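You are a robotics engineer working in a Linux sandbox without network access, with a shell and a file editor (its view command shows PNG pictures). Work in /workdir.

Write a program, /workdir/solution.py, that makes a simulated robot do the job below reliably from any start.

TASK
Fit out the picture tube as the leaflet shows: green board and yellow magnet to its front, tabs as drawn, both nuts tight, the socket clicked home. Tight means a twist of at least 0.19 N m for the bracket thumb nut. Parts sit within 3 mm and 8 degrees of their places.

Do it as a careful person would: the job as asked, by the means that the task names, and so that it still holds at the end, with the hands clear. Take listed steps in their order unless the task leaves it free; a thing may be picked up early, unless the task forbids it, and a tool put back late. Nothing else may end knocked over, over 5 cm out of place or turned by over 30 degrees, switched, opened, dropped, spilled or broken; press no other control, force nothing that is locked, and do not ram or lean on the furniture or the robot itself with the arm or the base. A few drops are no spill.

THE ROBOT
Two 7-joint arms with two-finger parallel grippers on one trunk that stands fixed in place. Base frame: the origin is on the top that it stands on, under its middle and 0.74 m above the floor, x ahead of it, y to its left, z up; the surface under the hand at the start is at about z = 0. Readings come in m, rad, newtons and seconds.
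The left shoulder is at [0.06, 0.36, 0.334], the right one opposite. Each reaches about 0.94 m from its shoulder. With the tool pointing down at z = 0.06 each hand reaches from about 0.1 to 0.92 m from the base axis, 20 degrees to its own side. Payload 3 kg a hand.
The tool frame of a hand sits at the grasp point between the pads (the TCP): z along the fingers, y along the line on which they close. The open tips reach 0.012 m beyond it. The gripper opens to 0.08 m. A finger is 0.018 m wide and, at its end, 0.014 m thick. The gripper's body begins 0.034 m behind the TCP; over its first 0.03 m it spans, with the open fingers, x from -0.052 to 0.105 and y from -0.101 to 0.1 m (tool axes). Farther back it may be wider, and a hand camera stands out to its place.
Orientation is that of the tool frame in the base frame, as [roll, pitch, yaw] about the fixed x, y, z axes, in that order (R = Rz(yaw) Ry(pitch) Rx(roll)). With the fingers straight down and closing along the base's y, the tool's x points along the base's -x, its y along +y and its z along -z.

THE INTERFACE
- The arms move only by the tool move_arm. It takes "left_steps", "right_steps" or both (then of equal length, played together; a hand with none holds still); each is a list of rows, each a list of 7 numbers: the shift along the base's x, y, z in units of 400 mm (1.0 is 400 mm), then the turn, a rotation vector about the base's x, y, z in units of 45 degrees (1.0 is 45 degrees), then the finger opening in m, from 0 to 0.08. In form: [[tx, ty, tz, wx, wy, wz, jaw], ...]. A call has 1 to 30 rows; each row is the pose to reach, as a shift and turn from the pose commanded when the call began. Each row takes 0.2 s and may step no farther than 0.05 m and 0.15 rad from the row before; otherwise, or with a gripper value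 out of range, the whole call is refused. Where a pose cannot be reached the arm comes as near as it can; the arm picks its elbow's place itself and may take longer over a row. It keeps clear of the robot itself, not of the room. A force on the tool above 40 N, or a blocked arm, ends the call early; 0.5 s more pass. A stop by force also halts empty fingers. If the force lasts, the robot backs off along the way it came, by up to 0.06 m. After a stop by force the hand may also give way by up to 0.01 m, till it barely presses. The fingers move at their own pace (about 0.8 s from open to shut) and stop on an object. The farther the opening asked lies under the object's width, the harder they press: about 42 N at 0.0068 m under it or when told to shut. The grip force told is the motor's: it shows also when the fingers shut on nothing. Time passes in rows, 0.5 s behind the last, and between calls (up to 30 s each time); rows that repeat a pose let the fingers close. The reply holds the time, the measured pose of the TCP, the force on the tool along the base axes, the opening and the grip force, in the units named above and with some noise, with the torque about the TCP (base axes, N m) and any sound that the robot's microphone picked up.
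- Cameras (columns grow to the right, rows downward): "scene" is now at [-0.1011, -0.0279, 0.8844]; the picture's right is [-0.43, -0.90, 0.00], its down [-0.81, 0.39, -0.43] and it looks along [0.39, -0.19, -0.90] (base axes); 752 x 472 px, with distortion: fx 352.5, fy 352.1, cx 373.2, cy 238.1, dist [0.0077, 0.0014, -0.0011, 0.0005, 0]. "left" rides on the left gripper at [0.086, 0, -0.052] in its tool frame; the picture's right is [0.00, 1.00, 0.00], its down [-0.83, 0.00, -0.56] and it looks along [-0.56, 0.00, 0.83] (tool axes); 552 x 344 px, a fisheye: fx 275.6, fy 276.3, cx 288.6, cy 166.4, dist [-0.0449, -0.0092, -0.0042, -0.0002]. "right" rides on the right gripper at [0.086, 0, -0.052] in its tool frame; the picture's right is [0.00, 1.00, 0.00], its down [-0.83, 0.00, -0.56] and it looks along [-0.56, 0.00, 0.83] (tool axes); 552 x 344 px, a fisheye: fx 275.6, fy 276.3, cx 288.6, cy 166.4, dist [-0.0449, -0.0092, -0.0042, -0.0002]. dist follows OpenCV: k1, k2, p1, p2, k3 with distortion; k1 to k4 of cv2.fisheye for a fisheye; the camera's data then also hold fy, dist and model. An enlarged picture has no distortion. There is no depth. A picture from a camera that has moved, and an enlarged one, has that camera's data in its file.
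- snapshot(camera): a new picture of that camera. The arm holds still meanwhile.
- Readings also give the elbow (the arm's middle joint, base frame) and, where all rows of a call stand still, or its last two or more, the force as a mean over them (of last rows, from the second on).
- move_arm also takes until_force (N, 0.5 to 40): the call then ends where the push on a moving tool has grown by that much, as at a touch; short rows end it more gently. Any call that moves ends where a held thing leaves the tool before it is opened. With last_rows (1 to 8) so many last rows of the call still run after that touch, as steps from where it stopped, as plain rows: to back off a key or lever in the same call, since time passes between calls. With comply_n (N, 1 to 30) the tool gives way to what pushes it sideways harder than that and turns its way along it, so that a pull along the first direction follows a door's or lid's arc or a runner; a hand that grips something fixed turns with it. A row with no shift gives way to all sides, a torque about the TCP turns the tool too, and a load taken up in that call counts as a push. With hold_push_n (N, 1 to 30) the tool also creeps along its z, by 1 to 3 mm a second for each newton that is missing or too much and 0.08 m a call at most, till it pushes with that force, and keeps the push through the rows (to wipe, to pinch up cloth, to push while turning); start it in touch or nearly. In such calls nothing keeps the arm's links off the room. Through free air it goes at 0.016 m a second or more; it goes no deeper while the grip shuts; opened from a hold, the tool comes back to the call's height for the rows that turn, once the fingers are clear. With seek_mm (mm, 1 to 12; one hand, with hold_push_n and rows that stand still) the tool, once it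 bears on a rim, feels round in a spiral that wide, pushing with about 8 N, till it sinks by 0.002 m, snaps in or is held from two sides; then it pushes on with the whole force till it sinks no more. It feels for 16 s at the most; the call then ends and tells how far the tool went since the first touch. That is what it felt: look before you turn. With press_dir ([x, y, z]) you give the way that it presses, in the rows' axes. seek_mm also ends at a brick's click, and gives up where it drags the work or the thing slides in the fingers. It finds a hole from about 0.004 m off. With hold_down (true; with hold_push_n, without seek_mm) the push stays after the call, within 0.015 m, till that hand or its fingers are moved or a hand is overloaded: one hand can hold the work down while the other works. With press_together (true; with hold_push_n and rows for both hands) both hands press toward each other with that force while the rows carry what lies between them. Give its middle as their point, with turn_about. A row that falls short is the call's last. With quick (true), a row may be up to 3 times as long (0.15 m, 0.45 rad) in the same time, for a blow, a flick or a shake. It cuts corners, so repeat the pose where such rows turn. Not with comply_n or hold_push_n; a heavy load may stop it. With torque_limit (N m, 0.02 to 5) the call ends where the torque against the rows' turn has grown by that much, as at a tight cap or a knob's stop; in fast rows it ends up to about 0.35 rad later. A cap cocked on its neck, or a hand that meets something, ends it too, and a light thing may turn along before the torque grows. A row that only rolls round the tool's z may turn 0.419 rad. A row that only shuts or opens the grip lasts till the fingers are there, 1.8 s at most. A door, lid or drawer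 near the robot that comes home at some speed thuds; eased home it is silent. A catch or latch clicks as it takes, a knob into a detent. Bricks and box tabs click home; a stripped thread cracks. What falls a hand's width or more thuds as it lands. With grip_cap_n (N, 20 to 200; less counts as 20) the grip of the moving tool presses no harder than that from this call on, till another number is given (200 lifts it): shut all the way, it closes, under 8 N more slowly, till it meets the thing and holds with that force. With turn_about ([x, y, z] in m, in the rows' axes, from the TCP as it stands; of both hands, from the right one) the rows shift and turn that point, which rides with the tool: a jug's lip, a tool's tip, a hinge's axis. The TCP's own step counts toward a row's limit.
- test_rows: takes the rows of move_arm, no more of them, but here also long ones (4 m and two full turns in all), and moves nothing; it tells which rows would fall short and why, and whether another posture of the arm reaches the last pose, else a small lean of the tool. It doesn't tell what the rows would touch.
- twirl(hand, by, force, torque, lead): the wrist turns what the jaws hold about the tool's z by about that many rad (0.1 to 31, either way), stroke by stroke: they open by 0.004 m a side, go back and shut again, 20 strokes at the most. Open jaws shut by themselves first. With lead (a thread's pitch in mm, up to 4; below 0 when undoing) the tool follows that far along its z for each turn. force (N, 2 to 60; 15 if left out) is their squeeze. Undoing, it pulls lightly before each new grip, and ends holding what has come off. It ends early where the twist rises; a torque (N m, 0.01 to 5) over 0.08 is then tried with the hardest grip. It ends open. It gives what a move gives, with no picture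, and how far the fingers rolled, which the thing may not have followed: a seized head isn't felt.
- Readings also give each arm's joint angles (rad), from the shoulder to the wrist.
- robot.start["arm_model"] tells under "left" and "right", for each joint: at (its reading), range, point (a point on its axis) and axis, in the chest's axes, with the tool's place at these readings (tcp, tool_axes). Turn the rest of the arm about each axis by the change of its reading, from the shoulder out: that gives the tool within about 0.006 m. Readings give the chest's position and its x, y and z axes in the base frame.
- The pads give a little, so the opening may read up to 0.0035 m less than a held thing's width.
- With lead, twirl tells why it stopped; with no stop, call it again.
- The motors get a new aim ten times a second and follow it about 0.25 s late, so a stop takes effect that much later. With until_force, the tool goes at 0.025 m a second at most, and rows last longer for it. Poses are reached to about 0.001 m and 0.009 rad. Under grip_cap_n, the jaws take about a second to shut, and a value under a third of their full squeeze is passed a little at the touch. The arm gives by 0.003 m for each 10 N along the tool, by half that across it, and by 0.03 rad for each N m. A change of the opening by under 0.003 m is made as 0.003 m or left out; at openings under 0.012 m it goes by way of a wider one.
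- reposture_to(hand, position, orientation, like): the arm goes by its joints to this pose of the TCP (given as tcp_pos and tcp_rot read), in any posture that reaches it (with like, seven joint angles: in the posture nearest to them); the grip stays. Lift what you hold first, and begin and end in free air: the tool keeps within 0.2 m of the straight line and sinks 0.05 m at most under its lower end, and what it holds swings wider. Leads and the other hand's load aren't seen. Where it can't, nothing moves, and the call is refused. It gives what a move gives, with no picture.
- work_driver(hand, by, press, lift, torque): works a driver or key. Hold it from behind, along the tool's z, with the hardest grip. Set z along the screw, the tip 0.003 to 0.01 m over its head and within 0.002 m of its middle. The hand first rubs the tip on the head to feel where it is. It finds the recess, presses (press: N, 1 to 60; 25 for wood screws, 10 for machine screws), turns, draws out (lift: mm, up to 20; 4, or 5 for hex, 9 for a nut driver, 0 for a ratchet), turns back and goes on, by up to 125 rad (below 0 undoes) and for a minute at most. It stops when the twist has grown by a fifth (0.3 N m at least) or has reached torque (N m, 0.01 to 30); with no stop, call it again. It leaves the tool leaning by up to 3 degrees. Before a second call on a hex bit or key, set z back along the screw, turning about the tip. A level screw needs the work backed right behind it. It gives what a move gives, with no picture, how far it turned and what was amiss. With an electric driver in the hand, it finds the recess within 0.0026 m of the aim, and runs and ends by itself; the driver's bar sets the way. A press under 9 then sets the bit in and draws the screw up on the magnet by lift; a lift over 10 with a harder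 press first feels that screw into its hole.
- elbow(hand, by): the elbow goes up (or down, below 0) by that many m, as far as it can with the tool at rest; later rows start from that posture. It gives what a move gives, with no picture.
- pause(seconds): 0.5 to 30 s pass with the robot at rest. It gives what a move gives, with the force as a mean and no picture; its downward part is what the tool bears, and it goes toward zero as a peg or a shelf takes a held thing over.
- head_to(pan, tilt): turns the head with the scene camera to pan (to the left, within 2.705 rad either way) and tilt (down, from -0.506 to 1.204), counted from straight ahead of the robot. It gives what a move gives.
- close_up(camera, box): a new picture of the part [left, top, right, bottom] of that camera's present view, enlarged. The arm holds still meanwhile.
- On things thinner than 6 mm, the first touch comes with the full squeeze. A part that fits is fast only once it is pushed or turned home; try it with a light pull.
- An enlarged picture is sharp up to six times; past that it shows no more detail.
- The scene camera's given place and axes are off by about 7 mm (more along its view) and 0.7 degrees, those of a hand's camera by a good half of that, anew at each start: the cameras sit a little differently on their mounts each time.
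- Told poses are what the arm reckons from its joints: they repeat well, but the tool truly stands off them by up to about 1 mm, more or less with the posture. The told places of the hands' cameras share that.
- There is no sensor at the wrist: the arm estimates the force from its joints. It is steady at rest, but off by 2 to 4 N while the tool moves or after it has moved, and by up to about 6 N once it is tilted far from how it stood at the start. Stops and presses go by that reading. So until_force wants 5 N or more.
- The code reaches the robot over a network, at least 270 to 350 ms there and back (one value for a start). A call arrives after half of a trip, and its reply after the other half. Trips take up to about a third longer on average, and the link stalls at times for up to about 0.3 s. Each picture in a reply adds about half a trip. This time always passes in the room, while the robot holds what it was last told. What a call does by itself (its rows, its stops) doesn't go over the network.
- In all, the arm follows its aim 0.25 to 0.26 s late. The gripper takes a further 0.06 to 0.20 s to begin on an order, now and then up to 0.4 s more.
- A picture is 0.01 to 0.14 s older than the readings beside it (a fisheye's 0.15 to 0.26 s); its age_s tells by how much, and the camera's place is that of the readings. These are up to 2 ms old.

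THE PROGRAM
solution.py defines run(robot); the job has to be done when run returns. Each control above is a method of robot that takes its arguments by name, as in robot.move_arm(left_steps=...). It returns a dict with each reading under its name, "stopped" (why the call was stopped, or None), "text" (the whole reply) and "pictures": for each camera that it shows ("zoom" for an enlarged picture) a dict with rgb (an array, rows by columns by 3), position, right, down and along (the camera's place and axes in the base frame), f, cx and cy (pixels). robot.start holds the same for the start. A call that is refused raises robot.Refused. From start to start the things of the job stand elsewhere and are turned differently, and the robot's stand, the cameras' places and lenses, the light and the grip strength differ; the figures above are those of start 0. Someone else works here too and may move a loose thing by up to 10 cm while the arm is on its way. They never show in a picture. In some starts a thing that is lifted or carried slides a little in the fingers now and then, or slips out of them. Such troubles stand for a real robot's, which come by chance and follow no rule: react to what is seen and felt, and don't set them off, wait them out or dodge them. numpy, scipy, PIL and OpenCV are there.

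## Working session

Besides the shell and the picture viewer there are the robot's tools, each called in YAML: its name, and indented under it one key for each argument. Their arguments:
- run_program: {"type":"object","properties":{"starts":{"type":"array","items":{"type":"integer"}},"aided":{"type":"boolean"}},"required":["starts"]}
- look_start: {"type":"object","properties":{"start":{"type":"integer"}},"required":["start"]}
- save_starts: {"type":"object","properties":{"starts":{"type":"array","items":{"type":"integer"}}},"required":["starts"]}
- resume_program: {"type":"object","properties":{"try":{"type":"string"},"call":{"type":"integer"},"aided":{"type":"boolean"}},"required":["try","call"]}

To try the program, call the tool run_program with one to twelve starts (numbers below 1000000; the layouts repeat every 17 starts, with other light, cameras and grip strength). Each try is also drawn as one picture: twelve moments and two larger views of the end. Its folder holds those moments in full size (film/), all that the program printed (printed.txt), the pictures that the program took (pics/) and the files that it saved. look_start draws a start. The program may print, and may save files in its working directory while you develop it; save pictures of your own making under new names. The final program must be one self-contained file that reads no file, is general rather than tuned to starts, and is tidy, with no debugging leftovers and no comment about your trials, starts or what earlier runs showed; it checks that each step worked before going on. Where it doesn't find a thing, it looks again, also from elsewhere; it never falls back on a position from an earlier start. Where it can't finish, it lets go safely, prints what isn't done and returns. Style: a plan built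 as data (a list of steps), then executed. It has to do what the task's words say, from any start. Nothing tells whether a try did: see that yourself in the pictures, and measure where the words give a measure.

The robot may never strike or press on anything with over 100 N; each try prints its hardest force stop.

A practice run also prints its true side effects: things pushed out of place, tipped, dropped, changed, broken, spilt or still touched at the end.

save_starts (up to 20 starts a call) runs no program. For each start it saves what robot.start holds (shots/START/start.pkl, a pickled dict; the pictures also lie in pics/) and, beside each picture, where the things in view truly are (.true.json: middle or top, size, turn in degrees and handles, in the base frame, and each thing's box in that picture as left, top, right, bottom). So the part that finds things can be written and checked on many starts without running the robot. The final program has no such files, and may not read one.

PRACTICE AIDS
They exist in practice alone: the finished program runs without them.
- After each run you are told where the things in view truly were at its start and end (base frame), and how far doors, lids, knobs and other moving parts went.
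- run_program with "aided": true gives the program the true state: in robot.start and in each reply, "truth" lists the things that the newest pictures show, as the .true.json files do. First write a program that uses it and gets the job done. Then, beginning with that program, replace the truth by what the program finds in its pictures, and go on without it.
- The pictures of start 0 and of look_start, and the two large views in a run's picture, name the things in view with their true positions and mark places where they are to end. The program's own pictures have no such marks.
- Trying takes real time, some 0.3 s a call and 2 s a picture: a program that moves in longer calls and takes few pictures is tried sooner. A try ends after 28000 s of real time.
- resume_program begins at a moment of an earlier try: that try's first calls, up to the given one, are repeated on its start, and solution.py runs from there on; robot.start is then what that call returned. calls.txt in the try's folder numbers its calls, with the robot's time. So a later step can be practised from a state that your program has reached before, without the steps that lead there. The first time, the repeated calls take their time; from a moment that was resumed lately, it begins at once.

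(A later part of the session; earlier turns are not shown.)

run_program:
  starts: [42,36,38,47,1001,1014,1015,1017,1009,1003,1013,1016]
  aided: true

```text
start 42: the program ran to its end; ended at 1215 s after 573 calls; force stops 0; side effects: none; picture: runs/064_start42/film.png
truly, at the start (base frame, m): rubber cushion ring middle [0.338, -0.161, 0.004], turned -13.0 degrees; deflection yoke middle [0.072, -0.215, 0.016], turned -34.0 degrees; yoke bracket middle [0.312, -0.474, 0.017], turned -1.0 degrees; red centring ring middle [0.228, -0.206, 0.004], turned -96.0 degrees; blue centring ring middle [0.421, -0.283, 0.004], turned 166.0 degrees; focus magnet middle [0.098, -0.059, 0.007], turned -147.0 degrees; ion trap middle [0.253, -0.066, 0.005], turned -100.0 degrees; bracket thumb nut middle [0.153, -0.421, 0.007], turned 22.0 degrees; bracket thumb nut middle [0.19, -0.543, 0.007], turned -175.0 degrees; neck socket middle [0.427, -0.525, 0.009], turned -84.0 degrees; picture tube leaflet middle [0.584, -0.304, 0.133], turned -96.0 degrees; bracket rest middle [0.312, -0.474, 0.007], turned -91.0 degrees; picture tube middle [0.257, -0.35, 0.086], turned -90.0 degrees; tall glass tube middle [0.229, -0.648, 0.053], turned -90.0 degrees; turret leaflet middle [0.564, 0.28, 0.133], turned -90.0 degrees; detent star middle [0.32, 0.06, 0.006], turned -90.0 degrees
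truly, at the end (base frame, m): rubber cushion ring middle [0.258, -0.35, 0.072], turned -76.0 degrees; deflection yoke middle [0.257, -0.351, 0.092], turned -90.0 degrees; yoke bracket middle [0.258, -0.35, 0.111], turned 91.0 degrees; red centring ring middle [0.253, -0.345, 0.117], turned -138.0 degrees; blue centring ring middle [0.253, -0.356, 0.125], turned -41.0 degrees; focus magnet middle [0.258, -0.35, 0.136], turned -119.0 degrees; ion trap middle [0.252, -0.351, 0.148], turned -89.0 degrees; bracket thumb nut middle [0.257, -0.284, 0.12], turned 6.0 degrees; bracket thumb nut middle [0.258, -0.416, 0.12], turned 66.0 degrees; neck socket middle [0.258, -0.35, 0.173], turned 45.0 degrees; picture tube middle [0.258, -0.35, 0.086], turned -89.0 degrees; brown channel strip middle [0.324, 0.4, 0.039], turned -90.0 degrees; turret leaflet middle [0.564, 0.28, 0.133], turned -90.0 degrees; bracket rest middle [0.312, -0.474, 0.007], turned -91.0 degrees; green channel strip middle [0.324, 0.44, 0.039], turned -90.0 degrees; red channel strip middle [0.274, 0.4, 0.039], turned -90.0 degrees
fit the deflection yoke: the deflection yoke isn't where it was
fit the right bracket thumb nut: the hand met something beside the bracket thumb nut
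The picture tube is fitted out.

start 36: the program ran to its end; ended at 1399 s after 633 calls; force stops 0; side effects: none; picture: runs/064_start36/film.png
truly, at the start (base frame, m): rubber cushion ring middle [0.378, -0.391, 0.004], turned -2.0 degrees; deflection yoke middle [0.328, -0.3, 0.016], turned -166.0 degrees; yoke bracket middle [0.229, -0.592, 0.017], turned 1.0 degrees; red centring ring middle [0.274, -0.22, 0.004], turned 91.0 degrees; blue centring ring middle [0.333, -0.135, 0.004], turned 161.0 degrees; focus magnet middle [0.178, -0.274, 0.007], turned -73.0 degrees; ion trap middle [0.354, -0.478, 0.005], turned 49.0 degrees; bracket thumb nut middle [0.136, -0.655, 0.007], turned -100.0 degrees; bracket thumb nut middle [0.367, -0.535, 0.007], turned -90.0 degrees; neck socket middle [0.398, -0.674, 0.009], turned -108.0 degrees; turret leaflet middle [0.564, 0.18, 0.133], turned -90.0 degrees; picture tube leaflet middle [0.559, -0.512, 0.133], turned -94.0 degrees; detent star middle [0.32, -0.04, 0.006], turned -90.0 degrees; retaining plate middle [0.31, 0.045, 0.007], turned -90.0 degrees; picture tube middle [0.257, -0.45, 0.086], turned -90.0 degrees; nylon collar middle [0.25, 0.005, 0.005], turned -90.0 degrees
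truly, at the end (base frame, m): rubber cushion ring middle [0.255, -0.45, 0.072], turned -128.0 degrees; deflection yoke middle [0.254, -0.45, 0.092], turned -88.0 degrees; yoke bracket middle [0.255, -0.451, 0.111], turned 92.0 degrees; red centring ring middle [0.25, -0.445, 0.117], turned -136.0 degrees; blue centring ring middle [0.25, -0.455, 0.125], turned -39.0 degrees; focus magnet middle [0.255, -0.449, 0.136], turned -122.0 degrees; ion trap middle [0.249, -0.45, 0.148], turned -88.0 degrees; bracket thumb nut middle [0.257, -0.516, 0.12], turned 81.0 degrees; bracket thumb nut middle [0.253, -0.384, 0.12], turned -93.0 degrees; neck socket middle [0.255, -0.45, 0.173], turned 47.0 degrees; picture tube middle [0.255, -0.45, 0.086], turned -88.0 degrees; green channel strip middle [0.324, 0.34, 0.039], turned -90.0 degrees; bracket rest middle [0.229, -0.592, 0.007], turned -89.0 degrees; brown channel strip middle [0.324, 0.3, 0.039], turned -90.0 degrees; white channel strip middle [0.274, 0.34, 0.039], turned -90.0 degrees; red channel strip middle [0.274, 0.3, 0.039], turned -90.0 degrees
fit the rubber cushion ring: stopped (right hand): the held thing left the tool; the commanded pose is now the measured one
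fit the deflection yoke: stopped (right hand): the held thing left the tool; the commanded pose is now the measured one
tighten the right bracket thumb nut: the nut isn't on its stud
fit the ion trap: the ion trap isn't in the hand
The picture tube is fitted out.

start 38: the program ran to its end; ended at 1063 s after 503 calls; force stops 0; side effects: none; picture: runs/064_start38/film.png
truly, at the start (base frame, m): rubber cushion ring middle [0.137, -0.216, 0.004], turned -107.0 degrees; deflection yoke middle [0.161, -0.094, 0.016], turned 77.0 degrees; yoke bracket middle [0.255, -0.381, 0.017], turned 7.0 degrees; red centring ring middle [0.397, -0.011, 0.004], turned -139.0 degrees; blue centring ring middle [0.441, -0.165, 0.004], turned 17.0 degrees; focus magnet middle [0.307, 0.013, 0.007], turned 51.0 degrees; ion trap middle [0.199, 0.017, 0.005], turned -37.0 degrees; bracket thumb nut middle [0.208, -0.455, 0.007], turned -112.0 degrees; bracket thumb nut middle [0.372, -0.366, 0.007], turned -53.0 degrees; neck socket middle [0.44, -0.341, 0.009], turned -64.0 degrees; tall glass tube middle [0.229, -0.548, 0.053], turned -90.0 degrees; picture tube leaflet middle [0.591, -0.136, 0.133], turned -88.0 degrees; black metal tube middle [0.229, -0.598, 0.036], turned -90.0 degrees; yellow coil can middle [0.177, -0.548, 0.037], turned -90.0 degrees; red metal tube middle [0.177, -0.598, 0.036], turned -90.0 degrees; chassis leaflet middle [0.414, -0.815, 0.133], turned -90.0 degrees
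truly, at the end (base frame, m): deflection yoke middle [0.256, -0.248, 0.092], turned -92.0 degrees; yoke bracket middle [0.257, -0.248, 0.111], turned 91.0 degrees; red centring ring middle [0.251, -0.243, 0.117], turned -138.0 degrees; blue centring ring middle [0.252, -0.253, 0.125], turned -45.0 degrees; focus magnet middle [0.256, -0.248, 0.136], turned -60.0 degrees; ion trap middle [0.251, -0.248, 0.148], turned -89.0 degrees; bracket thumb nut middle [0.256, -0.182, 0.12], turned -126.0 degrees; bracket thumb nut middle [0.257, -0.314, 0.12], turned -49.0 degrees; neck socket middle [0.256, -0.248, 0.173], turned 92.0 degrees; picture tube middle [0.256, -0.248, 0.086], turned -89.0 degrees; turret leaflet middle [0.564, 0.38, 0.133], turned -90.0 degrees; bracket rest middle [0.255, -0.381, 0.007], turned -83.0 degrees; brown channel strip middle [0.324, 0.5, 0.039], turned -90.0 degrees; turret drum middle [0.27, 0.38, 0.081], turned -90.0 degrees; red channel strip middle [0.274, 0.5, 0.039], turned -90.0 degrees; green channel strip middle [0.324, 0.54, 0.039], turned -90.0 degrees
fit the deflection yoke: the deflection yoke isn't where it was
The picture tube is fitted out.

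start 47: the program ran to its end; ended at 1157 s after 562 calls; force stops 0; side effects: none; picture: runs/064_start47/film.png
truly, at the start (base frame, m): rubber cushion ring middle [0.024, -0.182, 0.004], turned 174.0 degrees; deflection yoke middle [0.313, -0.298, 0.016], turned 14.0 degrees; yoke bracket middle [0.199, -0.578, 0.017], turned -9.0 degrees; red centring ring middle [0.386, -0.441, 0.004], turned -131.0 degrees; blue centring ring middle [0.298, -0.125, 0.004], turned 169.0 degrees; focus magnet middle [0.141, -0.26, 0.007], turned -115.0 degrees; ion trap middle [0.431, -0.35, 0.005], turned 65.0 degrees; bracket thumb nut middle [0.386, -0.647, 0.007], turned -81.0 degrees; neck socket middle [0.447, -0.512, 0.009], turned 156.0 degrees; picture tube leaflet middle [0.597, -0.497, 0.133], turned -96.0 degrees; picture tube middle [0.257, -0.45, 0.086], turned -90.0 degrees; turret leaflet middle [0.564, 0.18, 0.133], turned -90.0 degrees; bracket rest middle [0.199, -0.578, 0.007], turned -99.0 degrees; detent star middle [0.32, -0.04, 0.006], turned -90.0 degrees; tall glass tube middle [0.229, -0.748, 0.053], turned -90.0 degrees; retaining plate middle [0.31, 0.045, 0.007], turned -90.0 degrees
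truly, at the end (base frame, m): deflection yoke middle [0.257, -0.45, 0.092], turned -90.0 degrees; yoke bracket middle [0.257, -0.45, 0.111], turned 90.0 degrees; red centring ring middle [0.253, -0.444, 0.117], turned -137.0 degrees; blue centring ring middle [0.253, -0.455, 0.125], turned -42.0 degrees; focus magnet middle [0.257, -0.45, 0.136], turned -143.0 degrees; ion trap middle [0.252, -0.45, 0.148], turned -91.0 degrees; bracket thumb nut middle [0.257, -0.384, 0.12], turned -21.0 degrees; bracket thumb nut middle [0.257, -0.516, 0.12], turned 128.0 degrees; neck socket middle [0.257, -0.45, 0.173], turned -90.0 degrees; picture tube middle [0.257, -0.45, 0.086], turned -90.0 degrees; green channel strip middle [0.324, 0.34, 0.039], turned -90.0 degrees; bracket rest middle [0.199, -0.578, 0.007], turned -99.0 degrees; brown channel strip middle [0.324, 0.3, 0.039], turned -90.0 degrees; white channel strip middle [0.274, 0.34, 0.039], turned -90.0 degrees; red channel strip middle [0.274, 0.3, 0.039], turned -90.0 degrees; teal channel strip middle [0.224, 0.34, 0.039], turned -90.0 degrees
fit the rubber cushion ring: the rubber cushion ring isn't in the hand
fit the focus magnet: the focus magnet isn't in the hand
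The picture tube is fitted out.

start 1001: the program ran to its end; ended at 1015 s after 468 calls; force stops 0; side effects: none; picture: runs/064_start1001/film.png
truly, at the start (base frame, m): rubber cushion ring middle [0.294, -0.23, 0.004], turned 54.0 degrees; deflection yoke middle [0.266, -0.306, 0.016], turned -91.0 degrees; yoke bracket middle [0.224, -0.584, 0.017], turned 7.0 degrees; red centring ring middle [0.306, -0.137, 0.004], turned -54.0 degrees; blue centring ring middle [0.366, -0.227, 0.004], turned 73.0 degrees; focus magnet middle [0.166, -0.137, 0.007], turned -115.0 degrees; ion trap middle [0.353, -0.296, 0.005], turned 81.0 degrees; bracket thumb nut middle [0.336, -0.581, 0.007], turned -172.0 degrees; bracket thumb nut middle [0.174, -0.661, 0.007], turned -92.0 degrees; neck socket middle [0.391, -0.546, 0.009], turned -86.0 degrees; picture tube middle [0.257, -0.45, 0.086], turned -90.0 degrees; turret leaflet middle [0.564, 0.18, 0.133], turned -90.0 degrees; picture tube leaflet middle [0.568, -0.4, 0.133], turned -103.0 degrees; bracket rest middle [0.224, -0.584, 0.007], turned -83.0 degrees; detent star middle [0.32, -0.04, 0.006], turned -90.0 degrees; tall glass tube middle [0.229, -0.748, 0.053], turned -90.0 degrees
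truly, at the end (base frame, m): rubber cushion ring middle [0.257, -0.449, 0.072], turned 9.0 degrees; deflection yoke middle [0.257, -0.45, 0.092], turned -88.0 degrees; yoke bracket middle [0.257, -0.451, 0.111], turned 89.0 degrees; red centring ring middle [0.252, -0.445, 0.117], turned -138.0 degrees; blue centring ring middle [0.253, -0.455, 0.125], turned -41.0 degrees; focus magnet middle [0.256, -0.45, 0.136], turned 176.0 degrees; ion trap middle [0.251, -0.45, 0.148], turned -89.0 degrees; bracket thumb nut middle [0.256, -0.516, 0.12], turned -134.0 degrees; bracket thumb nut middle [0.257, -0.384, 0.12], turned 179.0 degrees; neck socket middle [0.257, -0.45, 0.173], turned -1.0 degrees; picture tube middle [0.257, -0.45, 0.086], turned -90.0 degrees; green channel strip middle [0.324, 0.34, 0.039], turned -90.0 degrees; bracket rest middle [0.224, -0.584, 0.007], turned -83.0 degrees; brown channel strip middle [0.324, 0.3, 0.039], turned -90.0 degrees; white channel strip middle [0.274, 0.34, 0.039], turned -90.0 degrees; red channel strip middle [0.274, 0.3, 0.039], turned -90.0 degrees
fit the blue centring ring: the blue centring ring isn't in the hand
fit the ion trap: the ion trap lies otherwise than it seemed
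The picture tube is fitted out.

start 1014: the program ran to its end; ended at 1017 s after 471 calls; force stops 0; side effects: none; picture: runs/064_start1014/film.png
truly, at the start (base frame, m): rubber cushion ring middle [0.157, -0.099, 0.004], turned 14.0 degrees; deflection yoke middle [0.397, -0.2, 0.016], turned 121.0 degrees; yoke bracket middle [0.249, -0.482, 0.017], turned -4.0 degrees; red centring ring middle [0.405, -0.385, 0.004], turned 57.0 degrees; blue centring ring middle [0.417, -0.097, 0.004], turned 31.0 degrees; focus magnet middle [0.275, -0.048, 0.007], turned -100.0 degrees; ion trap middle [0.186, -0.036, 0.005], turned -62.0 degrees; bracket thumb nut middle [0.167, -0.555, 0.007], turned -102.0 degrees; bracket thumb nut middle [0.238, -0.57, 0.007], turned -74.0 degrees; neck socket middle [0.379, -0.446, 0.009], turned -141.0 degrees; picture tube leaflet middle [0.587, -0.318, 0.133], turned -92.0 degrees; picture tube middle [0.257, -0.35, 0.086], turned -90.0 degrees; bracket rest middle [0.249, -0.482, 0.007], turned -94.0 degrees; tall glass tube middle [0.229, -0.648, 0.053], turned -90.0 degrees; yellow coil can middle [0.177, -0.648, 0.037], turned -90.0 degrees; black metal tube middle [0.229, -0.698, 0.036], turned -90.0 degrees
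truly, at the end (base frame, m): rubber cushion ring middle [0.257, -0.351, 0.072], turned -35.0 degrees; deflection yoke middle [0.256, -0.351, 0.092], turned -91.0 degrees; yoke bracket middle [0.258, -0.35, 0.111], turned 90.0 degrees; red centring ring middle [0.252, -0.346, 0.117], turned -139.0 degrees; blue centring ring middle [0.253, -0.355, 0.125], turned -43.0 degrees; focus magnet middle [0.257, -0.35, 0.136], turned 168.0 degrees; ion trap middle [0.251, -0.351, 0.148], turned -91.0 degrees; bracket thumb nut middle [0.258, -0.285, 0.12], turned -164.0 degrees; bracket thumb nut middle [0.256, -0.417, 0.12], turned -166.0 degrees; neck socket middle [0.257, -0.351, 0.173], turned -45.0 degrees; picture tube middle [0.257, -0.351, 0.086], turned -91.0 degrees; brown channel strip middle [0.324, 0.4, 0.039], turned -90.0 degrees; turret leaflet middle [0.564, 0.28, 0.133], turned -90.0 degrees; bracket rest middle [0.249, -0.482, 0.007], turned -94.0 degrees; green channel strip middle [0.324, 0.44, 0.039], turned -90.0 degrees; red channel strip middle [0.274, 0.4, 0.039], turned -90.0 degrees
fit the deflection yoke: the deflection yoke isn't where it was
The picture tube is fitted out.

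start 1015: the program ran to its end; ended at 941 s after 439 calls; force stops 0; side effects: none; picture: runs/064_start1015/film.png
truly, at the start (base frame, m): rubber cushion ring middle [0.402, -0.352, 0.004], turned 114.0 degrees; deflection yoke middle [0.132, -0.493, 0.016], turned 146.0 degrees; yoke bracket middle [0.275, -0.472, 0.017], turned 3.0 degrees; red centring ring middle [0.4, -0.195, 0.004], turned 91.0 degrees; blue centring ring middle [0.05, -0.19, 0.004], turned -170.0 degrees; focus magnet middle [0.276, -0.097, 0.007], turned -62.0 degrees; ion trap middle [0.295, -0.177, 0.005], turned 54.0 degrees; bracket thumb nut middle [0.221, -0.571, 0.007], turned -97.0 degrees; bracket thumb nut middle [0.415, -0.474, 0.007], turned 105.0 degrees; neck socket middle [0.302, -0.573, 0.009], turned -59.0 degrees; picture tube leaflet middle [0.592, -0.467, 0.133], turned -98.0 degrees; picture tube middle [0.257, -0.35, 0.086], turned -90.0 degrees; bracket rest middle [0.275, -0.472, 0.007], turned -87.0 degrees; tall glass tube middle [0.229, -0.648, 0.053], turned -90.0 degrees; yellow coil can middle [0.177, -0.648, 0.037], turned -90.0 degrees; black metal tube middle [0.229, -0.698, 0.036], turned -90.0 degrees
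truly, at the end (base frame, m): rubber cushion ring middle [0.257, -0.35, 0.072], turned 7.0 degrees; deflection yoke middle [0.256, -0.35, 0.092], turned -91.0 degrees; yoke bracket middle [0.257, -0.35, 0.111], turned 89.0 degrees; red centring ring middle [0.253, -0.345, 0.117], turned -139.0 degrees; blue centring ring middle [0.252, -0.356, 0.125], turned -43.0 degrees; focus magnet middle [0.257, -0.35, 0.136], turned -133.0 degrees; ion trap middle [0.251, -0.35, 0.148], turned -90.0 degrees; bracket thumb nut middle [0.258, -0.284, 0.12], turned -137.0 degrees; bracket thumb nut middle [0.256, -0.416, 0.12], turned -150.0 degrees; neck socket middle [0.257, -0.35, 0.173], turned -91.0 degrees; picture tube middle [0.257, -0.35, 0.086], turned -91.0 degrees; bracket rest middle [0.275, -0.472, 0.007], turned -87.0 degrees; brown channel strip middle [0.324, 0.4, 0.039], turned -90.0 degrees; turret leaflet middle [0.564, 0.28, 0.133], turned -90.0 degrees; green channel strip middle [0.324, 0.44, 0.039], turned -90.0 degrees; red channel strip middle [0.274, 0.4, 0.039], turned -90.0 degrees
The picture tube is fitted out.

start 1017: the program ran to its end; ended at 904 s after 440 calls; force stops 0; side effects: none; picture: runs/064_start1017/film.png
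truly, at the start (base frame, m): rubber cushion ring middle [0.32, -0.191, 0.004], turned -84.0 degrees; deflection yoke middle [0.127, -0.498, 0.016], turned -137.0 degrees; yoke bracket middle [0.264, -0.482, 0.017], turned 4.0 degrees; red centring ring middle [0.401, -0.335, 0.004], turned 107.0 degrees; blue centring ring middle [0.239, -0.03, 0.004], turned 87.0 degrees; focus magnet middle [0.24, -0.173, 0.007], turned 122.0 degrees; ion trap middle [0.404, -0.216, 0.005], turned -153.0 degrees; bracket thumb nut middle [0.226, -0.541, 0.007], turned 167.0 degrees; bracket thumb nut middle [0.379, -0.485, 0.007], turned -116.0 degrees; neck socket middle [0.294, -0.592, 0.009], turned -66.0 degrees; tube shield middle [0.073, -0.698, 0.043], turned -90.0 degrees; miniature tube middle [0.125, -0.698, 0.035], turned -90.0 degrees; fluted knob middle [0.021, -0.698, 0.025], turned -90.0 degrees; tube shield middle [0.125, -0.648, 0.043], turned -90.0 degrees; red metal tube middle [0.177, -0.698, 0.036], turned -90.0 degrees; miniature tube middle [0.073, -0.648, 0.035], turned -90.0 degrees
truly, at the end (base frame, m): rubber cushion ring middle [0.257, -0.351, 0.072], turned -150.0 degrees; deflection yoke middle [0.256, -0.35, 0.092], turned -87.0 degrees; yoke bracket middle [0.257, -0.35, 0.111], turned 91.0 degrees; red centring ring middle [0.252, -0.345, 0.117], turned -138.0 degrees; blue centring ring middle [0.253, -0.356, 0.125], turned -42.0 degrees; focus magnet middle [0.256, -0.35, 0.136], turned 69.0 degrees; ion trap middle [0.251, -0.351, 0.148], turned -89.0 degrees; bracket thumb nut middle [0.256, -0.285, 0.12], turned 91.0 degrees; bracket thumb nut middle [0.257, -0.417, 0.12], turned -56.0 degrees; neck socket middle [0.257, -0.351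, 0.173], turned -89.0 degrees; picture tube middle [0.257, -0.351, 0.086], turned -89.0 degrees; brown channel strip middle [0.324, 0.4, 0.039], turned -90.0 degrees; turret leaflet middle [0.564, 0.28, 0.133], turned -90.0 degrees; bracket rest middle [0.264, -0.482, 0.007], turned -86.0 degrees; green channel strip middle [0.324, 0.44, 0.039], turned -90.0 degrees; red channel strip middle [0.274, 0.4, 0.039], turned -90.0 degrees
The picture tube is fitted out.

start 1009: the program ran to its end; ended at 1074 s after 518 calls; force stops 1, the hardest at 40 N; side effects: none; picture: runs/064_start1009/film.png
truly, at the start (base frame, m): rubber cushion ring middle [0.382, -0.399, 0.004], turned -21.0 degrees; deflection yoke middle [0.118, -0.239, 0.016], turned 33.0 degrees; yoke bracket middle [0.306, -0.526, 0.017], turned -2.0 degrees; red centring ring middle [0.083, -0.477, 0.004], turned -103.0 degrees; blue centring ring middle [0.338, -0.216, 0.004], turned 5.0 degrees; focus magnet middle [0.24, -0.237, 0.007], turned -15.0 degrees; ion trap middle [0.415, -0.271, 0.005], turned -50.0 degrees; bracket thumb nut middle [0.186, -0.525, 0.007], turned -98.0 degrees; bracket thumb nut middle [0.169, -0.584, 0.007], turned 66.0 degrees; neck socket middle [0.332, -0.622, 0.009], turned -147.0 degrees; tube shield middle [0.073, -0.748, 0.043], turned -90.0 degrees; miniature tube middle [0.125, -0.748, 0.035], turned -90.0 degrees; tube shield middle [0.125, -0.698, 0.043], turned -90.0 degrees; miniature tube middle [0.073, -0.698, 0.035], turned -90.0 degrees; fluted knob middle [0.021, -0.748, 0.025], turned -90.0 degrees; red metal tube middle [0.177, -0.748, 0.036], turned -90.0 degrees
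truly, at the end (base frame, m): rubber cushion ring middle [0.257, -0.4, 0.072], turned 172.0 degrees; deflection yoke middle [0.257, -0.4, 0.092], turned -91.0 degrees; yoke bracket middle [0.258, -0.4, 0.111], turned 90.0 degrees; red centring ring middle [0.252, -0.394, 0.117], turned -138.0 degrees; blue centring ring middle [0.252, -0.404, 0.125], turned -42.0 degrees; focus magnet middle [0.257, -0.399, 0.136], turned -67.0 degrees; ion trap middle [0.252, -0.4, 0.148], turned -91.0 degrees; bracket thumb nut middle [0.256, -0.465, 0.12], turned -49.0 degrees; bracket thumb nut middle [0.258, -0.333, 0.12], turned 11.0 degrees; neck socket middle [0.257, -0.399, 0.173], turned 134.0 degrees; picture tube middle [0.257, -0.399, 0.086], turned -91.0 degrees; green channel strip middle [0.324, 0.39, 0.039], turned -90.0 degrees; brown channel strip middle [0.324, 0.35, 0.039], turned -90.0 degrees; bracket rest middle [0.306, -0.526, 0.007], turned -92.0 degrees; white channel strip middle [0.274, 0.39, 0.039], turned -90.0 degrees; red channel strip middle [0.274, 0.35, 0.039], turned -90.0 degrees
The picture tube is fitted out.

start 1003: the program ran to its end; ended at 1183 s after 543 calls; force stops 0; side effects: none; picture: runs/064_start1003/film.png
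truly, at the start (base frame, m): rubber cushion ring middle [0.406, -0.336, 0.004], turned 113.0 degrees; deflection yoke middle [0.171, -0.202, 0.016], turned -148.0 degrees; yoke bracket middle [0.314, -0.539, 0.017], turned 4.0 degrees; red centring ring middle [0.399, -0.429, 0.004], turned -141.0 degrees; blue centring ring middle [0.391, -0.087, 0.004], turned -178.0 degrees; focus magnet middle [0.29, -0.191, 0.007], turned -97.0 degrees; ion trap middle [0.351, -0.162, 0.005], turned -19.0 degrees; bracket thumb nut middle [0.156, -0.523, 0.007], turned -157.0 degrees; bracket thumb nut middle [0.29, -0.636, 0.007], turned -96.0 degrees; neck socket middle [0.364, -0.63, 0.009], turned -165.0 degrees; picture tube leaflet middle [0.594, -0.362, 0.133], turned -99.0 degrees; bracket rest middle [0.314, -0.539, 0.007], turned -86.0 degrees; picture tube middle [0.257, -0.4, 0.086], turned -90.0 degrees; detent star middle [0.32, 0.01, 0.006], turned -90.0 degrees; turret leaflet middle [0.564, 0.23, 0.133], turned -90.0 degrees; tall glass tube middle [0.229, -0.698, 0.053], turned -90.0 degrees
truly, at the end (base frame, m): rubber cushion ring middle [0.24, -0.385, 0.072], turned -17.0 degrees; deflection yoke middle [0.239, -0.385, 0.092], turned -96.0 degrees; yoke bracket middle [0.239, -0.385, 0.111], turned -96.0 degrees; red centring ring middle [0.236, -0.38, 0.117], turned -143.0 degrees; blue centring ring middle [0.235, -0.39, 0.125], turned -47.0 degrees; focus magnet middle [0.241, -0.385, 0.136], turned -165.0 degrees; ion trap middle [0.235, -0.385, 0.148], turned -95.0 degrees; bracket thumb nut middle [0.246, -0.319, 0.12], turned -79.0 degrees; bracket thumb nut middle [0.234, -0.451, 0.12], turned 108.0 degrees; neck socket middle [0.24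, -0.385, 0.173], turned 85.0 degrees; picture tube middle [0.24, -0.385, 0.086], turned -95.0 degrees; green channel strip middle [0.324, 0.39, 0.039], turned -90.0 degrees; brown channel strip middle [0.324, 0.35, 0.039], turned -90.0 degrees; white channel strip middle [0.274, 0.39, 0.039], turned -90.0 degrees; red channel strip middle [0.274, 0.35, 0.039], turned -90.0 degrees; turret leaflet middle [0.564, 0.23, 0.133], turned -90.0 degrees
fit the yoke bracket: the tube's pins weren't seen
fit the yoke bracket: the yoke bracket lies otherwise than it seemed
fit the red centring ring: the hand met something beside the red centring ring
The picture tube is fitted out.

start 1013: the program ran to its end; ended at 959 s after 458 calls; force stops 0; side effects: none; picture: runs/064_start1013/film.png
truly, at the start (base frame, m): rubber cushion ring middle [0.458, -0.392, 0.004], turned 89.0 degrees; deflection yoke middle [0.232, -0.263, 0.016], turned 98.0 degrees; yoke bracket middle [0.253, -0.542, 0.017], turned 0.0 degrees; red centring ring middle [0.42, -0.058, 0.004], turned 151.0 degrees; blue centring ring middle [0.433, -0.224, 0.004], turned -9.0 degrees; focus magnet middle [0.297, -0.183, 0.007], turned -110.0 degrees; ion trap middle [0.382, -0.409, 0.005], turned 113.0 degrees; bracket thumb nut middle [0.13, -0.484, 0.007], turned 13.0 degrees; bracket thumb nut middle [0.248, -0.624, 0.007], turned -88.0 degrees; neck socket middle [0.413, -0.577, 0.009], turned 100.0 degrees; picture tube middle [0.257, -0.4, 0.086], turned -90.0 degrees; picture tube leaflet middle [0.61, -0.44, 0.133], turned -92.0 degrees; bracket rest middle [0.253, -0.542, 0.007], turned -90.0 degrees; turret leaflet middle [0.564, 0.23, 0.133], turned -90.0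 degrees; tall glass tube middle [0.229, -0.698, 0.053], turned -90.0 degrees; detent star middle [0.32, 0.01, 0.006], turned -90.0 degrees
truly, at the end (base frame, m): rubber cushion ring middle [0.256, -0.399, 0.072], turned -101.0 degrees; deflection yoke middle [0.255, -0.399, 0.092], turned -93.0 degrees; yoke bracket middle [0.256, -0.399, 0.111], turned -93.0 degrees; red centring ring middle [0.252, -0.394, 0.117], turned -141.0 degrees; blue centring ring middle [0.251, -0.404, 0.125], turned -46.0 degrees; focus magnet middle [0.256, -0.399, 0.136], turned -141.0 degrees; ion trap middle [0.25, -0.399, 0.148], turned -94.0 degrees; bracket thumb nut middle [0.259, -0.333, 0.12], turned 73.0 degrees; bracket thumb nut middle [0.252, -0.465, 0.12], turned -165.0 degrees; neck socket middle [0.256, -0.399, 0.173], turned -48.0 degrees; picture tube middle [0.256, -0.399, 0.086], turned -93.0 degrees; green channel strip middle [0.324, 0.39, 0.039], turned -90.0 degrees; brown channel strip middle [0.324, 0.35, 0.039], turned -90.0 degrees; bracket rest middle [0.253, -0.542, 0.007], turned -90.0 degrees; white channel strip middle [0.274, 0.39, 0.039], turned -90.0 degrees; red channel strip middle [0.274, 0.35, 0.039], turned -90.0 degrees
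The picture tube is fitted out.

start 1016: the program ran to its end; ended at 1009 s after 480 calls; force stops 0; side effects: none; picture: runs/064_start1016/film.png
truly, at the start (base frame, m): rubber cushion ring middle [0.024, -0.182, 0.004], turned 174.0 degrees; deflection yoke middle [0.313, -0.298, 0.016], turned 14.0 degrees; yoke bracket middle [0.199, -0.578, 0.017], turned -9.0 degrees; red centring ring middle [0.386, -0.441, 0.004], turned -131.0 degrees; blue centring ring middle [0.298, -0.125, 0.004], turned 169.0 degrees; focus magnet middle [0.141, -0.26, 0.007], turned -115.0 degrees; ion trap middle [0.431, -0.35, 0.005], turned 65.0 degrees; bracket thumb nut middle [0.152, -0.672, 0.007], turned 74.0 degrees; bracket thumb nut middle [0.386, -0.647, 0.007], turned -81.0 degrees; neck socket middle [0.447, -0.512, 0.009], turned 156.0 degrees; picture tube leaflet middle [0.597, -0.497, 0.133], turned -96.0 degrees; picture tube middle [0.257, -0.45, 0.086], turned -90.0 degrees; turret leaflet middle [0.564, 0.18, 0.133], turned -90.0 degrees; bracket rest middle [0.199, -0.578, 0.007], turned -99.0 degrees; tall glass tube middle [0.229, -0.748, 0.053], turned -90.0 degrees; yellow coil can middle [0.177, -0.748, 0.037], turned -90.0 degrees
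truly, at the end (base frame, m): deflection yoke middle [0.257, -0.45, 0.092], turned -90.0 degrees; yoke bracket middle [0.258, -0.451, 0.111], turned -90.0 degrees; red centring ring middle [0.253, -0.444, 0.117], turned -138.0 degrees; blue centring ring middle [0.253, -0.455, 0.125], turned -42.0 degrees; focus magnet middle [0.257, -0.45, 0.136], turned -144.0 degrees; ion trap middle [0.252, -0.449, 0.148], turned -90.0 degrees; bracket thumb nut middle [0.258, -0.384, 0.12], turned -30.0 degrees; bracket thumb nut middle [0.258, -0.516, 0.12], turned 138.0 degrees; neck socket middle [0.258, -0.45, 0.173], turned -89.0 degrees; picture tube middle [0.258, -0.45, 0.086], turned -90.0 degrees; green channel strip middle [0.324, 0.34, 0.039], turned -90.0 degrees; bracket rest middle [0.199, -0.578, 0.007], turned -99.0 degrees; brown channel strip middle [0.324, 0.3, 0.039], turned -90.0 degrees; white channel strip middle [0.274, 0.34, 0.039], turned -90.0 degrees; red channel strip middle [0.274, 0.3, 0.039], turned -90.0 degrees; teal channel strip middle [0.224, 0.34, 0.039], turned -90.0 degrees
fit the rubber cushion ring: the arm can't get there
The picture tube is fitted out.
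```

```bash
cd /workdir; for r in 42 1003 1009 36 1016; do echo "=== $r"; grep -n "PRINT\|force on the tool\|REFUSED\|left the tool" runs/064_start$r/log.txt | cut -c1-230; done
```

```text
=== 42
373:PRINT fit the deflection yoke: the deflection yoke isn't where it was
694:   #139 move_a t=283 (6.5) p=[0.3655, -0.4442, 0.0216] w=0.0378 g=36 F=[3.7, -2.2, 1.2] Tz=-0.06 stopped in row 11 (right hand): the force on the tool changed by as much as was asked; the commanded pose now 
753:   #159 move_a t=326 (6.6) p=[0.2572, -0.2757, 0.1161] w=0.0378 g=36 F=[-0.8, -1.3, 2.3] Tz=-0.09 stopped in row 11 (right hand): the force on the tool changed by as much as was asked; the commanded pose now 
807:   #183 move_a t=378 (4.5) p=[0.2592, -0.417, 0.1348] w=0.0248 g=36 F=[2.3, -0.3, 2.5] Tz=0.09 stopped in row 7 (right hand): the force on the tool changed by as much as was asked; the commanded pose now l
838:   #196 move_a t=421 (3.9) p=[0.141, -0.4672, 0.0281] w=0.0801 g=0 F=[3.6, -1.4, 4.9] Tz=-0.2 stopped in row 11 (right hand): the force on the tool changed by as much as was asked; the commanded pose now 
863:PRINT fit the right bracket thumb nut: the hand met something beside the bracket thumb nut
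1074:   #271 move_a t=570 (4.8) p=[0.3801, -0.1391, 0.0179] w=0.0245 g=36 F=[2.7, -2.6, 1.6] Tz=-0.5 stopped in row 11 (right hand): the force on the tool changed by as much as was asked; the commanded pose now 
1114:   #291 move_a t=607 (3.5) p=[0.2594, -0.2836, 0.1354] w=0.0252 g=36 F=[2.5, -3.2, 1.8] Tz=-0.35 stopped in row 6 (right hand): the force on the tool changed by as much as was asked; the commanded pose now l
1493:   #462 move_a t=1030 (3.3) p=[0.2314, -0.2077, 0.015] w=0.0329 g=36 F=[0.6, 0.8, 0.1] Tz=0.09 stopped in row 11 (right hand): the force on the tool changed by as much as was asked; the commanded pose now 
1577:   #502 move_a t=1098 (6.7) p=[0.2604, -0.3502, 0.1382] w=0.0322 g=36 F=[1.2, -0.9, 1.6] Tz=-0.09 stopped in row 17 (right hand): the force on the tool changed by as much as was asked; the commanded pose now 
1624:   #527 move_a t=1142 (8.2) p=[0.2588, -0.3505, 0.1459] w=0.0430 g=36 F=[3.4, -1.0, 2.1] Tz=0.12 stopped in row 15 (right hand): the force on the tool changed by as much as was asked; the commanded pose now 
1670:   #546 move_a t=1174 (6.1) p=[0.2597, -0.351, 0.1592] w=0.0273 g=36 F=[1.9, -1.3, 2.3] Tz=-0.07 stopped in row 10 (right hand): the force on the tool changed by as much as was asked; the commanded pose now 
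1717:   #566 move_a t=1205 (6.3) p=[0.2602, -0.3515, 0.1832] w=0.0248 g=36 F=[3.7, -0.5, 4.1] Tz=0.04 stopped in row 6 (right hand): the force on the tool changed by as much as was asked; the commanded pose now l
1719:   #567 move_a t=1207 (8.2) p=[0.2597, -0.3512, 0.1823] w=0.0248 g=36 F=[4.8, -1.7, 3.1] Tz=0.09 stopped in row 5 (right hand): the force on the tool changed by as much as was asked; the commanded pose now l heard: snap
1720:   #568 move_a t=1208 (5.2) p=[0.2598, -0.3512, 0.1823] w=0.0248 g=36 F=[4.8, -2.0, 2.4] Tz=0.07 stopped in row 3 (right hand): the force on the tool changed by as much as was asked; the commanded pose now l
1721:   #569 move_a t=1210 (5.3) p=[0.2597, -0.3512, 0.1823] w=0.0248 g=36 F=[4.8, -2.2, 3.2] Tz=0.1 stopped in row 4 (right hand): the force on the tool changed by as much as was asked; the commanded pose now l
1733:PRINT The picture tube is fitted out.
=== 1003
349:   #51 move_a t=124 (2.4) p=[0.4052, -0.3339, 0.0167] w=0.0385 g=6 F=[0.0, 0.1, 0.5] Tz=0.15 stopped in row 4 (right hand): the held thing left the tool; the commanded pose is now the measured one
369:   #61 move_a t=139 (4.2) p=[0.2594, -0.401, 0.179] w=0.0403 g=11 F=[0.8, -3.2, 0.6] Tz=-0.14 stopped in row 5 (right hand): the force on the tool changed by as much as was asked; the commanded pose now l
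370:   #62 move_a t=140 (3.4) p=[0.2587, -0.4008, 0.1968] w=0.0400 g=40 F=[0.6, -1.8, -0.2] Tz=-0.36 stopped in row 1 (right hand): the held thing left the tool; the commanded pose is now the measured one
386:   #69 move_a t=148 (5.8) p=[0.2597, -0.4014, 0.1789] w=0.0400 g=40 F=[0.1, -3.1, 0.9] Tz=-0.14 stopped in row 4 (right hand): the force on the tool changed by as much as was asked; the commanded pose now l
515:PRINT fit the yoke bracket: the tube's pins weren't seen
524:   #135 move_a t=272 (5.1) p=[0.4117, -0.1615, 0.0191] w=0.0377 g=41 F=[-0.3, -1.4, 2.0] Tz=0.13 stopped in row 9 (right hand): the force on the tool changed by as much as was asked; the commanded pose now l
780:PRINT fit the yoke bracket: the yoke bracket lies otherwise than it seemed
807:   #184 move_a t=386 (4.8) p=[0.4, -0.281, 0.015] w=0.0366 g=42 F=[-0.5, 0.0, -0.1] Tz=0.1 stopped in row 11 (right hand): the force on the tool changed by as much as was asked; the commanded pose now 
845:   #202 move_a t=420 (5.9) p=[0.2463, -0.3101, 0.125] w=0.0374 g=42 F=[-0.3, -1.8, 3.6] Tz=0.35 stopped in row 10 (right hand): the force on the tool changed by as much as was asked; the commanded pose now 
911:   #222 move_a t=460 (5.4) p=[0.2351, -0.4517, 0.135] w=0.0252 g=42 F=[-1.4, -1.9, 1.4] Tz=-0.02 stopped in row 6 (right hand): the force on the tool changed by as much as was asked; the commanded pose now l
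1366:   #413 move_a t=940 (2.2) p=[0.4045, -0.4345, 0.0225] w=0.0500 g=0 F=[-0.9, -2.1, 1.6] Tz=-0.09 stopped in row 7 (right hand): the force on the tool changed by as much as was asked; the commanded pose now l
1367:PRINT fit the red centring ring: the hand met something beside the red centring ring
1564:   #481 move_a t=1078 (7.0) p=[0.2433, -0.3848, 0.1378] w=0.0326 g=42 F=[-0.6, -3.7, 2.0] Tz=-0.1 stopped in row 18 (right hand): the force on the tool changed by as much as was asked; the commanded pose now 
1607:   #500 move_a t=1112 (4.0) p=[0.242, -0.3856, 0.1456] w=0.0437 g=42 F=[0.3, -3.2, 2.8] Tz=-0.21 stopped in row 15 (right hand): the force on the tool changed by as much as was asked; the commanded pose now 
1650:   #517 move_a t=1141 (6.6) p=[0.242, -0.3847, 0.1591] w=0.0274 g=42 F=[0.4, -3.2, 3.1] Tz=-0.1 stopped in row 10 (right hand): the force on the tool changed by as much as was asked; the commanded pose now 
1695:   #535 move_a t=1171 (6.4) p=[0.241, -0.3859, 0.1822] w=0.0252 g=42 F=[1.6, -3.4, -1.6] Tz=-0.01 stopped in row 6 (right hand): the force on the tool changed by as much as was asked; the commanded pose now l heard: snap
1697:   #536 move_a t=1173 (10.7) p=[0.241, -0.3859, 0.1822] w=0.0252 g=42 F=[0.7, -2.8, 1.6] Tz=0.0 stopped in row 5 (right hand): the force on the tool changed by as much as was asked; the commanded pose now l
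1698:   #537 move_a t=1174 (7.7) p=[0.241, -0.3859, 0.1822] w=0.0252 g=42 F=[0.7, -3.3, 1.0] Tz=-0.01 stopped in row 3 (right hand): the force on the tool changed by as much as was asked; the commanded pose now l
1699:   #538 move_a t=1176 (6.3) p=[0.241, -0.3859, 0.1822] w=0.0252 g=42 F=[0.5, -2.9, 1.6] Tz=-0.02 stopped in row 4 (right hand): the force on the tool changed by as much as was asked; the commanded pose now l
1712:PRINT The picture tube is fitted out.
=== 1009
357:   #54 move_a t=125 (3.7) p=[0.4205, -0.0805, 0.0143] w=0.0579 g=0 F=[-1.0, -0.2, 2.8] Tz=0.1 stopped in row 1 (right hand): the force on the tool passed its limit at 40 N (the readings are from after the
519:   REFUSED reposture_to it found no way there; nothing moved [-0.32, -0.75, -0.72, 2.74, -1.33, 0.51, 1.45]
520:   REFUSED reposture_to it found no way there; nothing moved [-0.42, -0.56, -0.45, 2.76, -1.79, 0.14, 1.16]
560:   #153 move_a t=308 (5.8) p=[0.2575, -0.4738, 0.1155] w=0.0378 g=43 F=[-1.7, 0.6, 3.0] Tz=0.06 stopped in row 11 (right hand): the force on the tool changed by as much as was asked; the commanded pose now 
608:   #175 move_a t=346 (4.5) p=[0.2586, -0.4669, 0.1349] w=0.0250 g=43 F=[0.2, -0.7, 3.8] Tz=0.15 stopped in row 7 (right hand): the force on the tool changed by as much as was asked; the commanded pose now l
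641:   REFUSED reposture_to it found no way there; nothing moved [0.72, -0.03, -1.17, 2.73, -1.41, 0.63, 0.51]
659:   #198 move_a t=387 (5.0) p=[0.2583, -0.3332, 0.1347] w=0.0250 g=43 F=[-0.1, -0.4, 3.8] Tz=0.07 stopped in row 7 (right hand): the force on the tool changed by as much as was asked; the commanded pose now l
1061:   REFUSED reposture_to it found no way there; nothing moved [0.41, -0.05, -1.13, 2.7, -1.3, 0.35, -0.36]
1150:   #427 move_a t=918 (5.9) p=[0.2589, -0.3995, 0.1371] w=0.0320 g=43 F=[0.9, -1.5, 3.2] Tz=-0.06 stopped in row 18 (right hand): the force on the tool changed by as much as was asked; the commanded pose now 
1193:   #446 move_a t=947 (4.8) p=[0.2602, -0.4003, 0.1456] w=0.0438 g=43 F=[0.8, -0.9, 2.4] Tz=-0.11 stopped in row 15 (right hand): the force on the tool changed by as much as was asked; the commanded pose now 
1231:   #464 move_a t=988 (3.7) p=[0.3023, -0.2, 0.0165] w=0.0275 g=43 F=[0.9, -0.3, 2.3] Tz=0.04 stopped in row 11 (right hand): the force on the tool changed by as much as was asked; the commanded pose now 
1270:   #483 move_a t=1023 (5.3) p=[0.2576, -0.4003, 0.1594] w=0.0275 g=43 F=[-0.2, -0.6, 3.9] Tz=-0.12 stopped in row 10 (right hand): the force on the tool changed by as much as was asked; the commanded pose now 
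1321:   #507 move_a t=1064 (4.6) p=[0.259, -0.4005, 0.1828] w=0.0250 g=43 F=[0.5, 0.0, 0.0] Tz=-0.06 stopped in row 5 (right hand): the force on the tool changed by as much as was asked; the commanded pose now l heard: snap
1323:   #508 move_a t=1066 (6.5) p=[0.259, -0.4005, 0.1828] w=0.0250 g=43 F=[-0.3, -0.7, 3.4] Tz=-0.07 stopped in row 5 (right hand): the force on the tool changed by as much as was asked; the commanded pose now l
1324:   #509 move_a t=1068 (7.8) p=[0.259, -0.4005, 0.1828] w=0.0250 g=42 F=[0.0, -0.7, 2.7] Tz=-0.05 stopped in row 4 (right hand): the force on the tool changed by as much as was asked; the commanded pose now l
1325:   #510 move_a t=1069 (6.2) p=[0.259, -0.4005, 0.1828] w=0.0250 g=43 F=[-0.1, -0.6, 3.4] Tz=-0.05 stopped in row 3 (right hand): the force on the tool changed by as much as was asked; the commanded pose now l
1337:PRINT The picture tube is fitted out.
=== 36
349:   #48 move_a t=118 (2.3) p=[0.3762, -0.3907, 0.016] w=0.0390 g=0 F=[-1.0, -1.0, -1.1] Tz=0.24 stopped in row 4 (right hand): the held thing left the tool; the commanded pose is now the measured one
379:   #69 repost t=163 (3.3) p=[0.4578, -0.1982, 0.1215] w=0.0400 g=2 F=[0.2, 1.2, 4.9] Tz=-0.06 q=[-0.25, 0.34, 0.83, 2.37, -0.92, 1.16, -0.4] stopped (right hand): the held thing left the tool; the commanded pose is now the mea
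381:PRINT fit the rubber cushion ring: stopped (right hand): the held thing left the tool; the commanded pose is now the measured one
757:   REFUSED reposture_to it found no way there; nothing moved [-1.46, -0.57, 1.79, 2.66, -2.47, -0.36, 0.8]
758:   #136 repost t=316 (3.0) p=[0.4027, -0.2294, 0.0953] w=0.0000 g=17 F=[-0.5, 0.1, 1.8] Tz=-0.02 q=[-1.5, -0.26, 1.81, 2.74, -1.78, 0.05, 0.3] stopped (right hand): the held thing left the tool; the commanded pose is now the m
760:PRINT fit the deflection yoke: stopped (right hand): the held thing left the tool; the commanded pose is now the measured one
1140:   #214 move_a t=485 (7.5) p=[0.2562, -0.5194, 0.1151] w=0.0378 g=42 F=[1.2, -1.0, 1.7] Tz=0.17 stopped in row 11 (right hand): the force on the tool changed by as much as was asked; the commanded pose now 
1190:   #236 move_a t=531 (5.6) p=[0.2594, -0.5166, 0.1353] w=0.0250 g=42 F=[1.5, -3.0, 1.7] Tz=-0.07 stopped in row 6 (right hand): the force on the tool changed by as much as was asked; the commanded pose now l
1235:   #254 move_a t=561 (5.7) p=[0.2572, -0.3842, 0.1342] w=0.0246 g=42 F=[3.4, -0.7, 1.7] Tz=0.03 stopped in row 7 (right hand): the force on the tool changed by as much as was asked; the commanded pose now l
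1579:PRINT tighten the right bracket thumb nut: the nut isn't on its stud
1708:   REFUSED reposture_to it found no way there; nothing moved [2.15, 0.48, -2.42, 2.84, -0.77, 0.55, -0.73]
1709:   REFUSED reposture_to it found no way there; nothing moved [2.33, 0.52, -2.37, 2.86, -1.41, 0.16, -1.12]
1830:   #519 move_a t=1192 (6.6) p=[0.258, -0.4496, 0.1454] w=0.0435 g=42 F=[4.1, -1.1, 1.9] Tz=0.04 stopped in row 15 (right hand): the force on the tool changed by as much as was asked; the commanded pose now 
1865:   #534 move_a t=1223 (3.1) p=[0.32, -0.2399, 0.0129] w=0.0275 g=42 F=[1.5, -1.0, 2.5] Tz=0.11 stopped in row 11 (right hand): the force on the tool changed by as much as was asked; the commanded pose now 
1885:   #544 move_a t=1242 (1.7) p=[0.3189, -0.238, 0.0758] w=0.0000 g=33 F=[-1.4, 0.6, 2.8] Tz=-0.02 stopped in row 2 (right hand): the held thing left the tool; the commanded pose is now the measured one
1886:PRINT fit the ion trap: the ion trap isn't in the hand
2021:   #604 move_a t=1358 (4.9) p=[0.2568, -0.4501, 0.1595] w=0.0275 g=43 F=[1.5, -1.5, 0.7] Tz=-0.11 stopped in row 10 (right hand): the force on the tool changed by as much as was asked; the commanded pose now 
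2067:   #623 move_a t=1389 (5.0) p=[0.2564, -0.4516, 0.1835] w=0.0250 g=42 F=[1.0, -1.7, 1.0] Tz=-0.02 stopped in row 6 (right hand): the force on the tool changed by as much as was asked; the commanded pose now l
2069:   #624 move_a t=1391 (7.8) p=[0.2567, -0.4512, 0.1821] w=0.0250 g=42 F=[3.5, -0.4, -3.5] Tz=0.04 stopped in row 5 (right hand): the force on the tool changed by as much as was asked; the commanded pose now l heard: snap
2070:   #625 move_a t=1392 (6.7) p=[0.2566, -0.4512, 0.1821] w=0.0250 g=42 F=[3.8, 0.0, -2.6] Tz=0.06 stopped in row 3 (right hand): the force on the tool changed by as much as was asked; the commanded pose now l
2071:   #626 move_a t=1394 (5.0) p=[0.2566, -0.4512, 0.1821] w=0.0250 g=42 F=[2.0, 0.1, -1.1] Tz=0.0 stopped in row 4 (right hand): the force on the tool changed by as much as was asked; the commanded pose now l
2083:PRINT The picture tube is fitted out.
=== 1016
350:PRINT fit the rubber cushion ring: the arm can't get there
492:   #132 move_a t=290 (7.5) p=[0.2555, -0.526, 0.117] w=0.0375 g=41 F=[-0.5, 2.1, -0.2] Tz=-0.02 stopped in row 10 (right hand): the force on the tool changed by as much as was asked; the commanded pose now 
541:   #153 move_a t=327 (4.1) p=[0.2592, -0.5163, 0.1356] w=0.0250 g=41 F=[-1.4, 0.3, 1.9] Tz=0.1 stopped in row 6 (right hand): the force on the tool changed by as much as was asked; the commanded pose now l
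606:   #173 move_a t=363 (4.3) p=[0.2602, -0.3831, 0.1355] w=0.0248 g=41 F=[-1.4, 0.0, 2.3] Tz=-0.01 stopped in row 7 (right hand): the force on the tool changed by as much as was asked; the commanded pose now l
1067:   #377 move_a t=858 (8.3) p=[0.259, -0.4486, 0.1368] w=0.0322 g=41 F=[0.2, 1.4, 3.4] Tz=0.23 stopped in row 18 (right hand): the force on the tool changed by as much as was asked; the commanded pose now 
1131:   #434 move_a t=932 (5.8) p=[0.2605, -0.45, 0.1455] w=0.0427 g=41 F=[-0.7, 1.4, 2.5] Tz=0.15 stopped in row 15 (right hand): the force on the tool changed by as much as was asked; the commanded pose now 
1177:   #453 move_a t=966 (4.8) p=[0.2604, -0.4497, 0.1596] w=0.0275 g=41 F=[-0.6, 1.3, 3.5] Tz=0.25 stopped in row 10 (right hand): the force on the tool changed by as much as was asked; the commanded pose now 
1224:   #473 move_a t=998 (3.9) p=[0.2577, -0.45, 0.1828] w=0.0249 g=41 F=[-0.9, 1.2, -1.4] Tz=0.16 stopped in row 5 (right hand): the force on the tool changed by as much as was asked; the commanded pose now l heard: snap
1226:   #474 move_a t=1000 (6.3) p=[0.2577, -0.45, 0.1828] w=0.0249 g=41 F=[0.0, 0.9, 1.6] Tz=0.1 stopped in row 6 (right hand): the force on the tool changed by as much as was asked; the commanded pose now l
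1227:   #475 move_a t=1002 (5.3) p=[0.2577, -0.45, 0.1828] w=0.0249 g=40 F=[0.4, 1.5, 2.1] Tz=0.14 stopped in row 4 (right hand): the force on the tool changed by as much as was asked; the commanded pose now l
1228:   #476 move_a t=1004 (5.2) p=[0.2577, -0.45, 0.1827] w=0.0249 g=41 F=[0.3, 1.5, 1.9] Tz=0.17 stopped in row 4 (right hand): the force on the tool changed by as much as was asked; the commanded pose now l
1240:PRINT The picture tube is fitted out.
```

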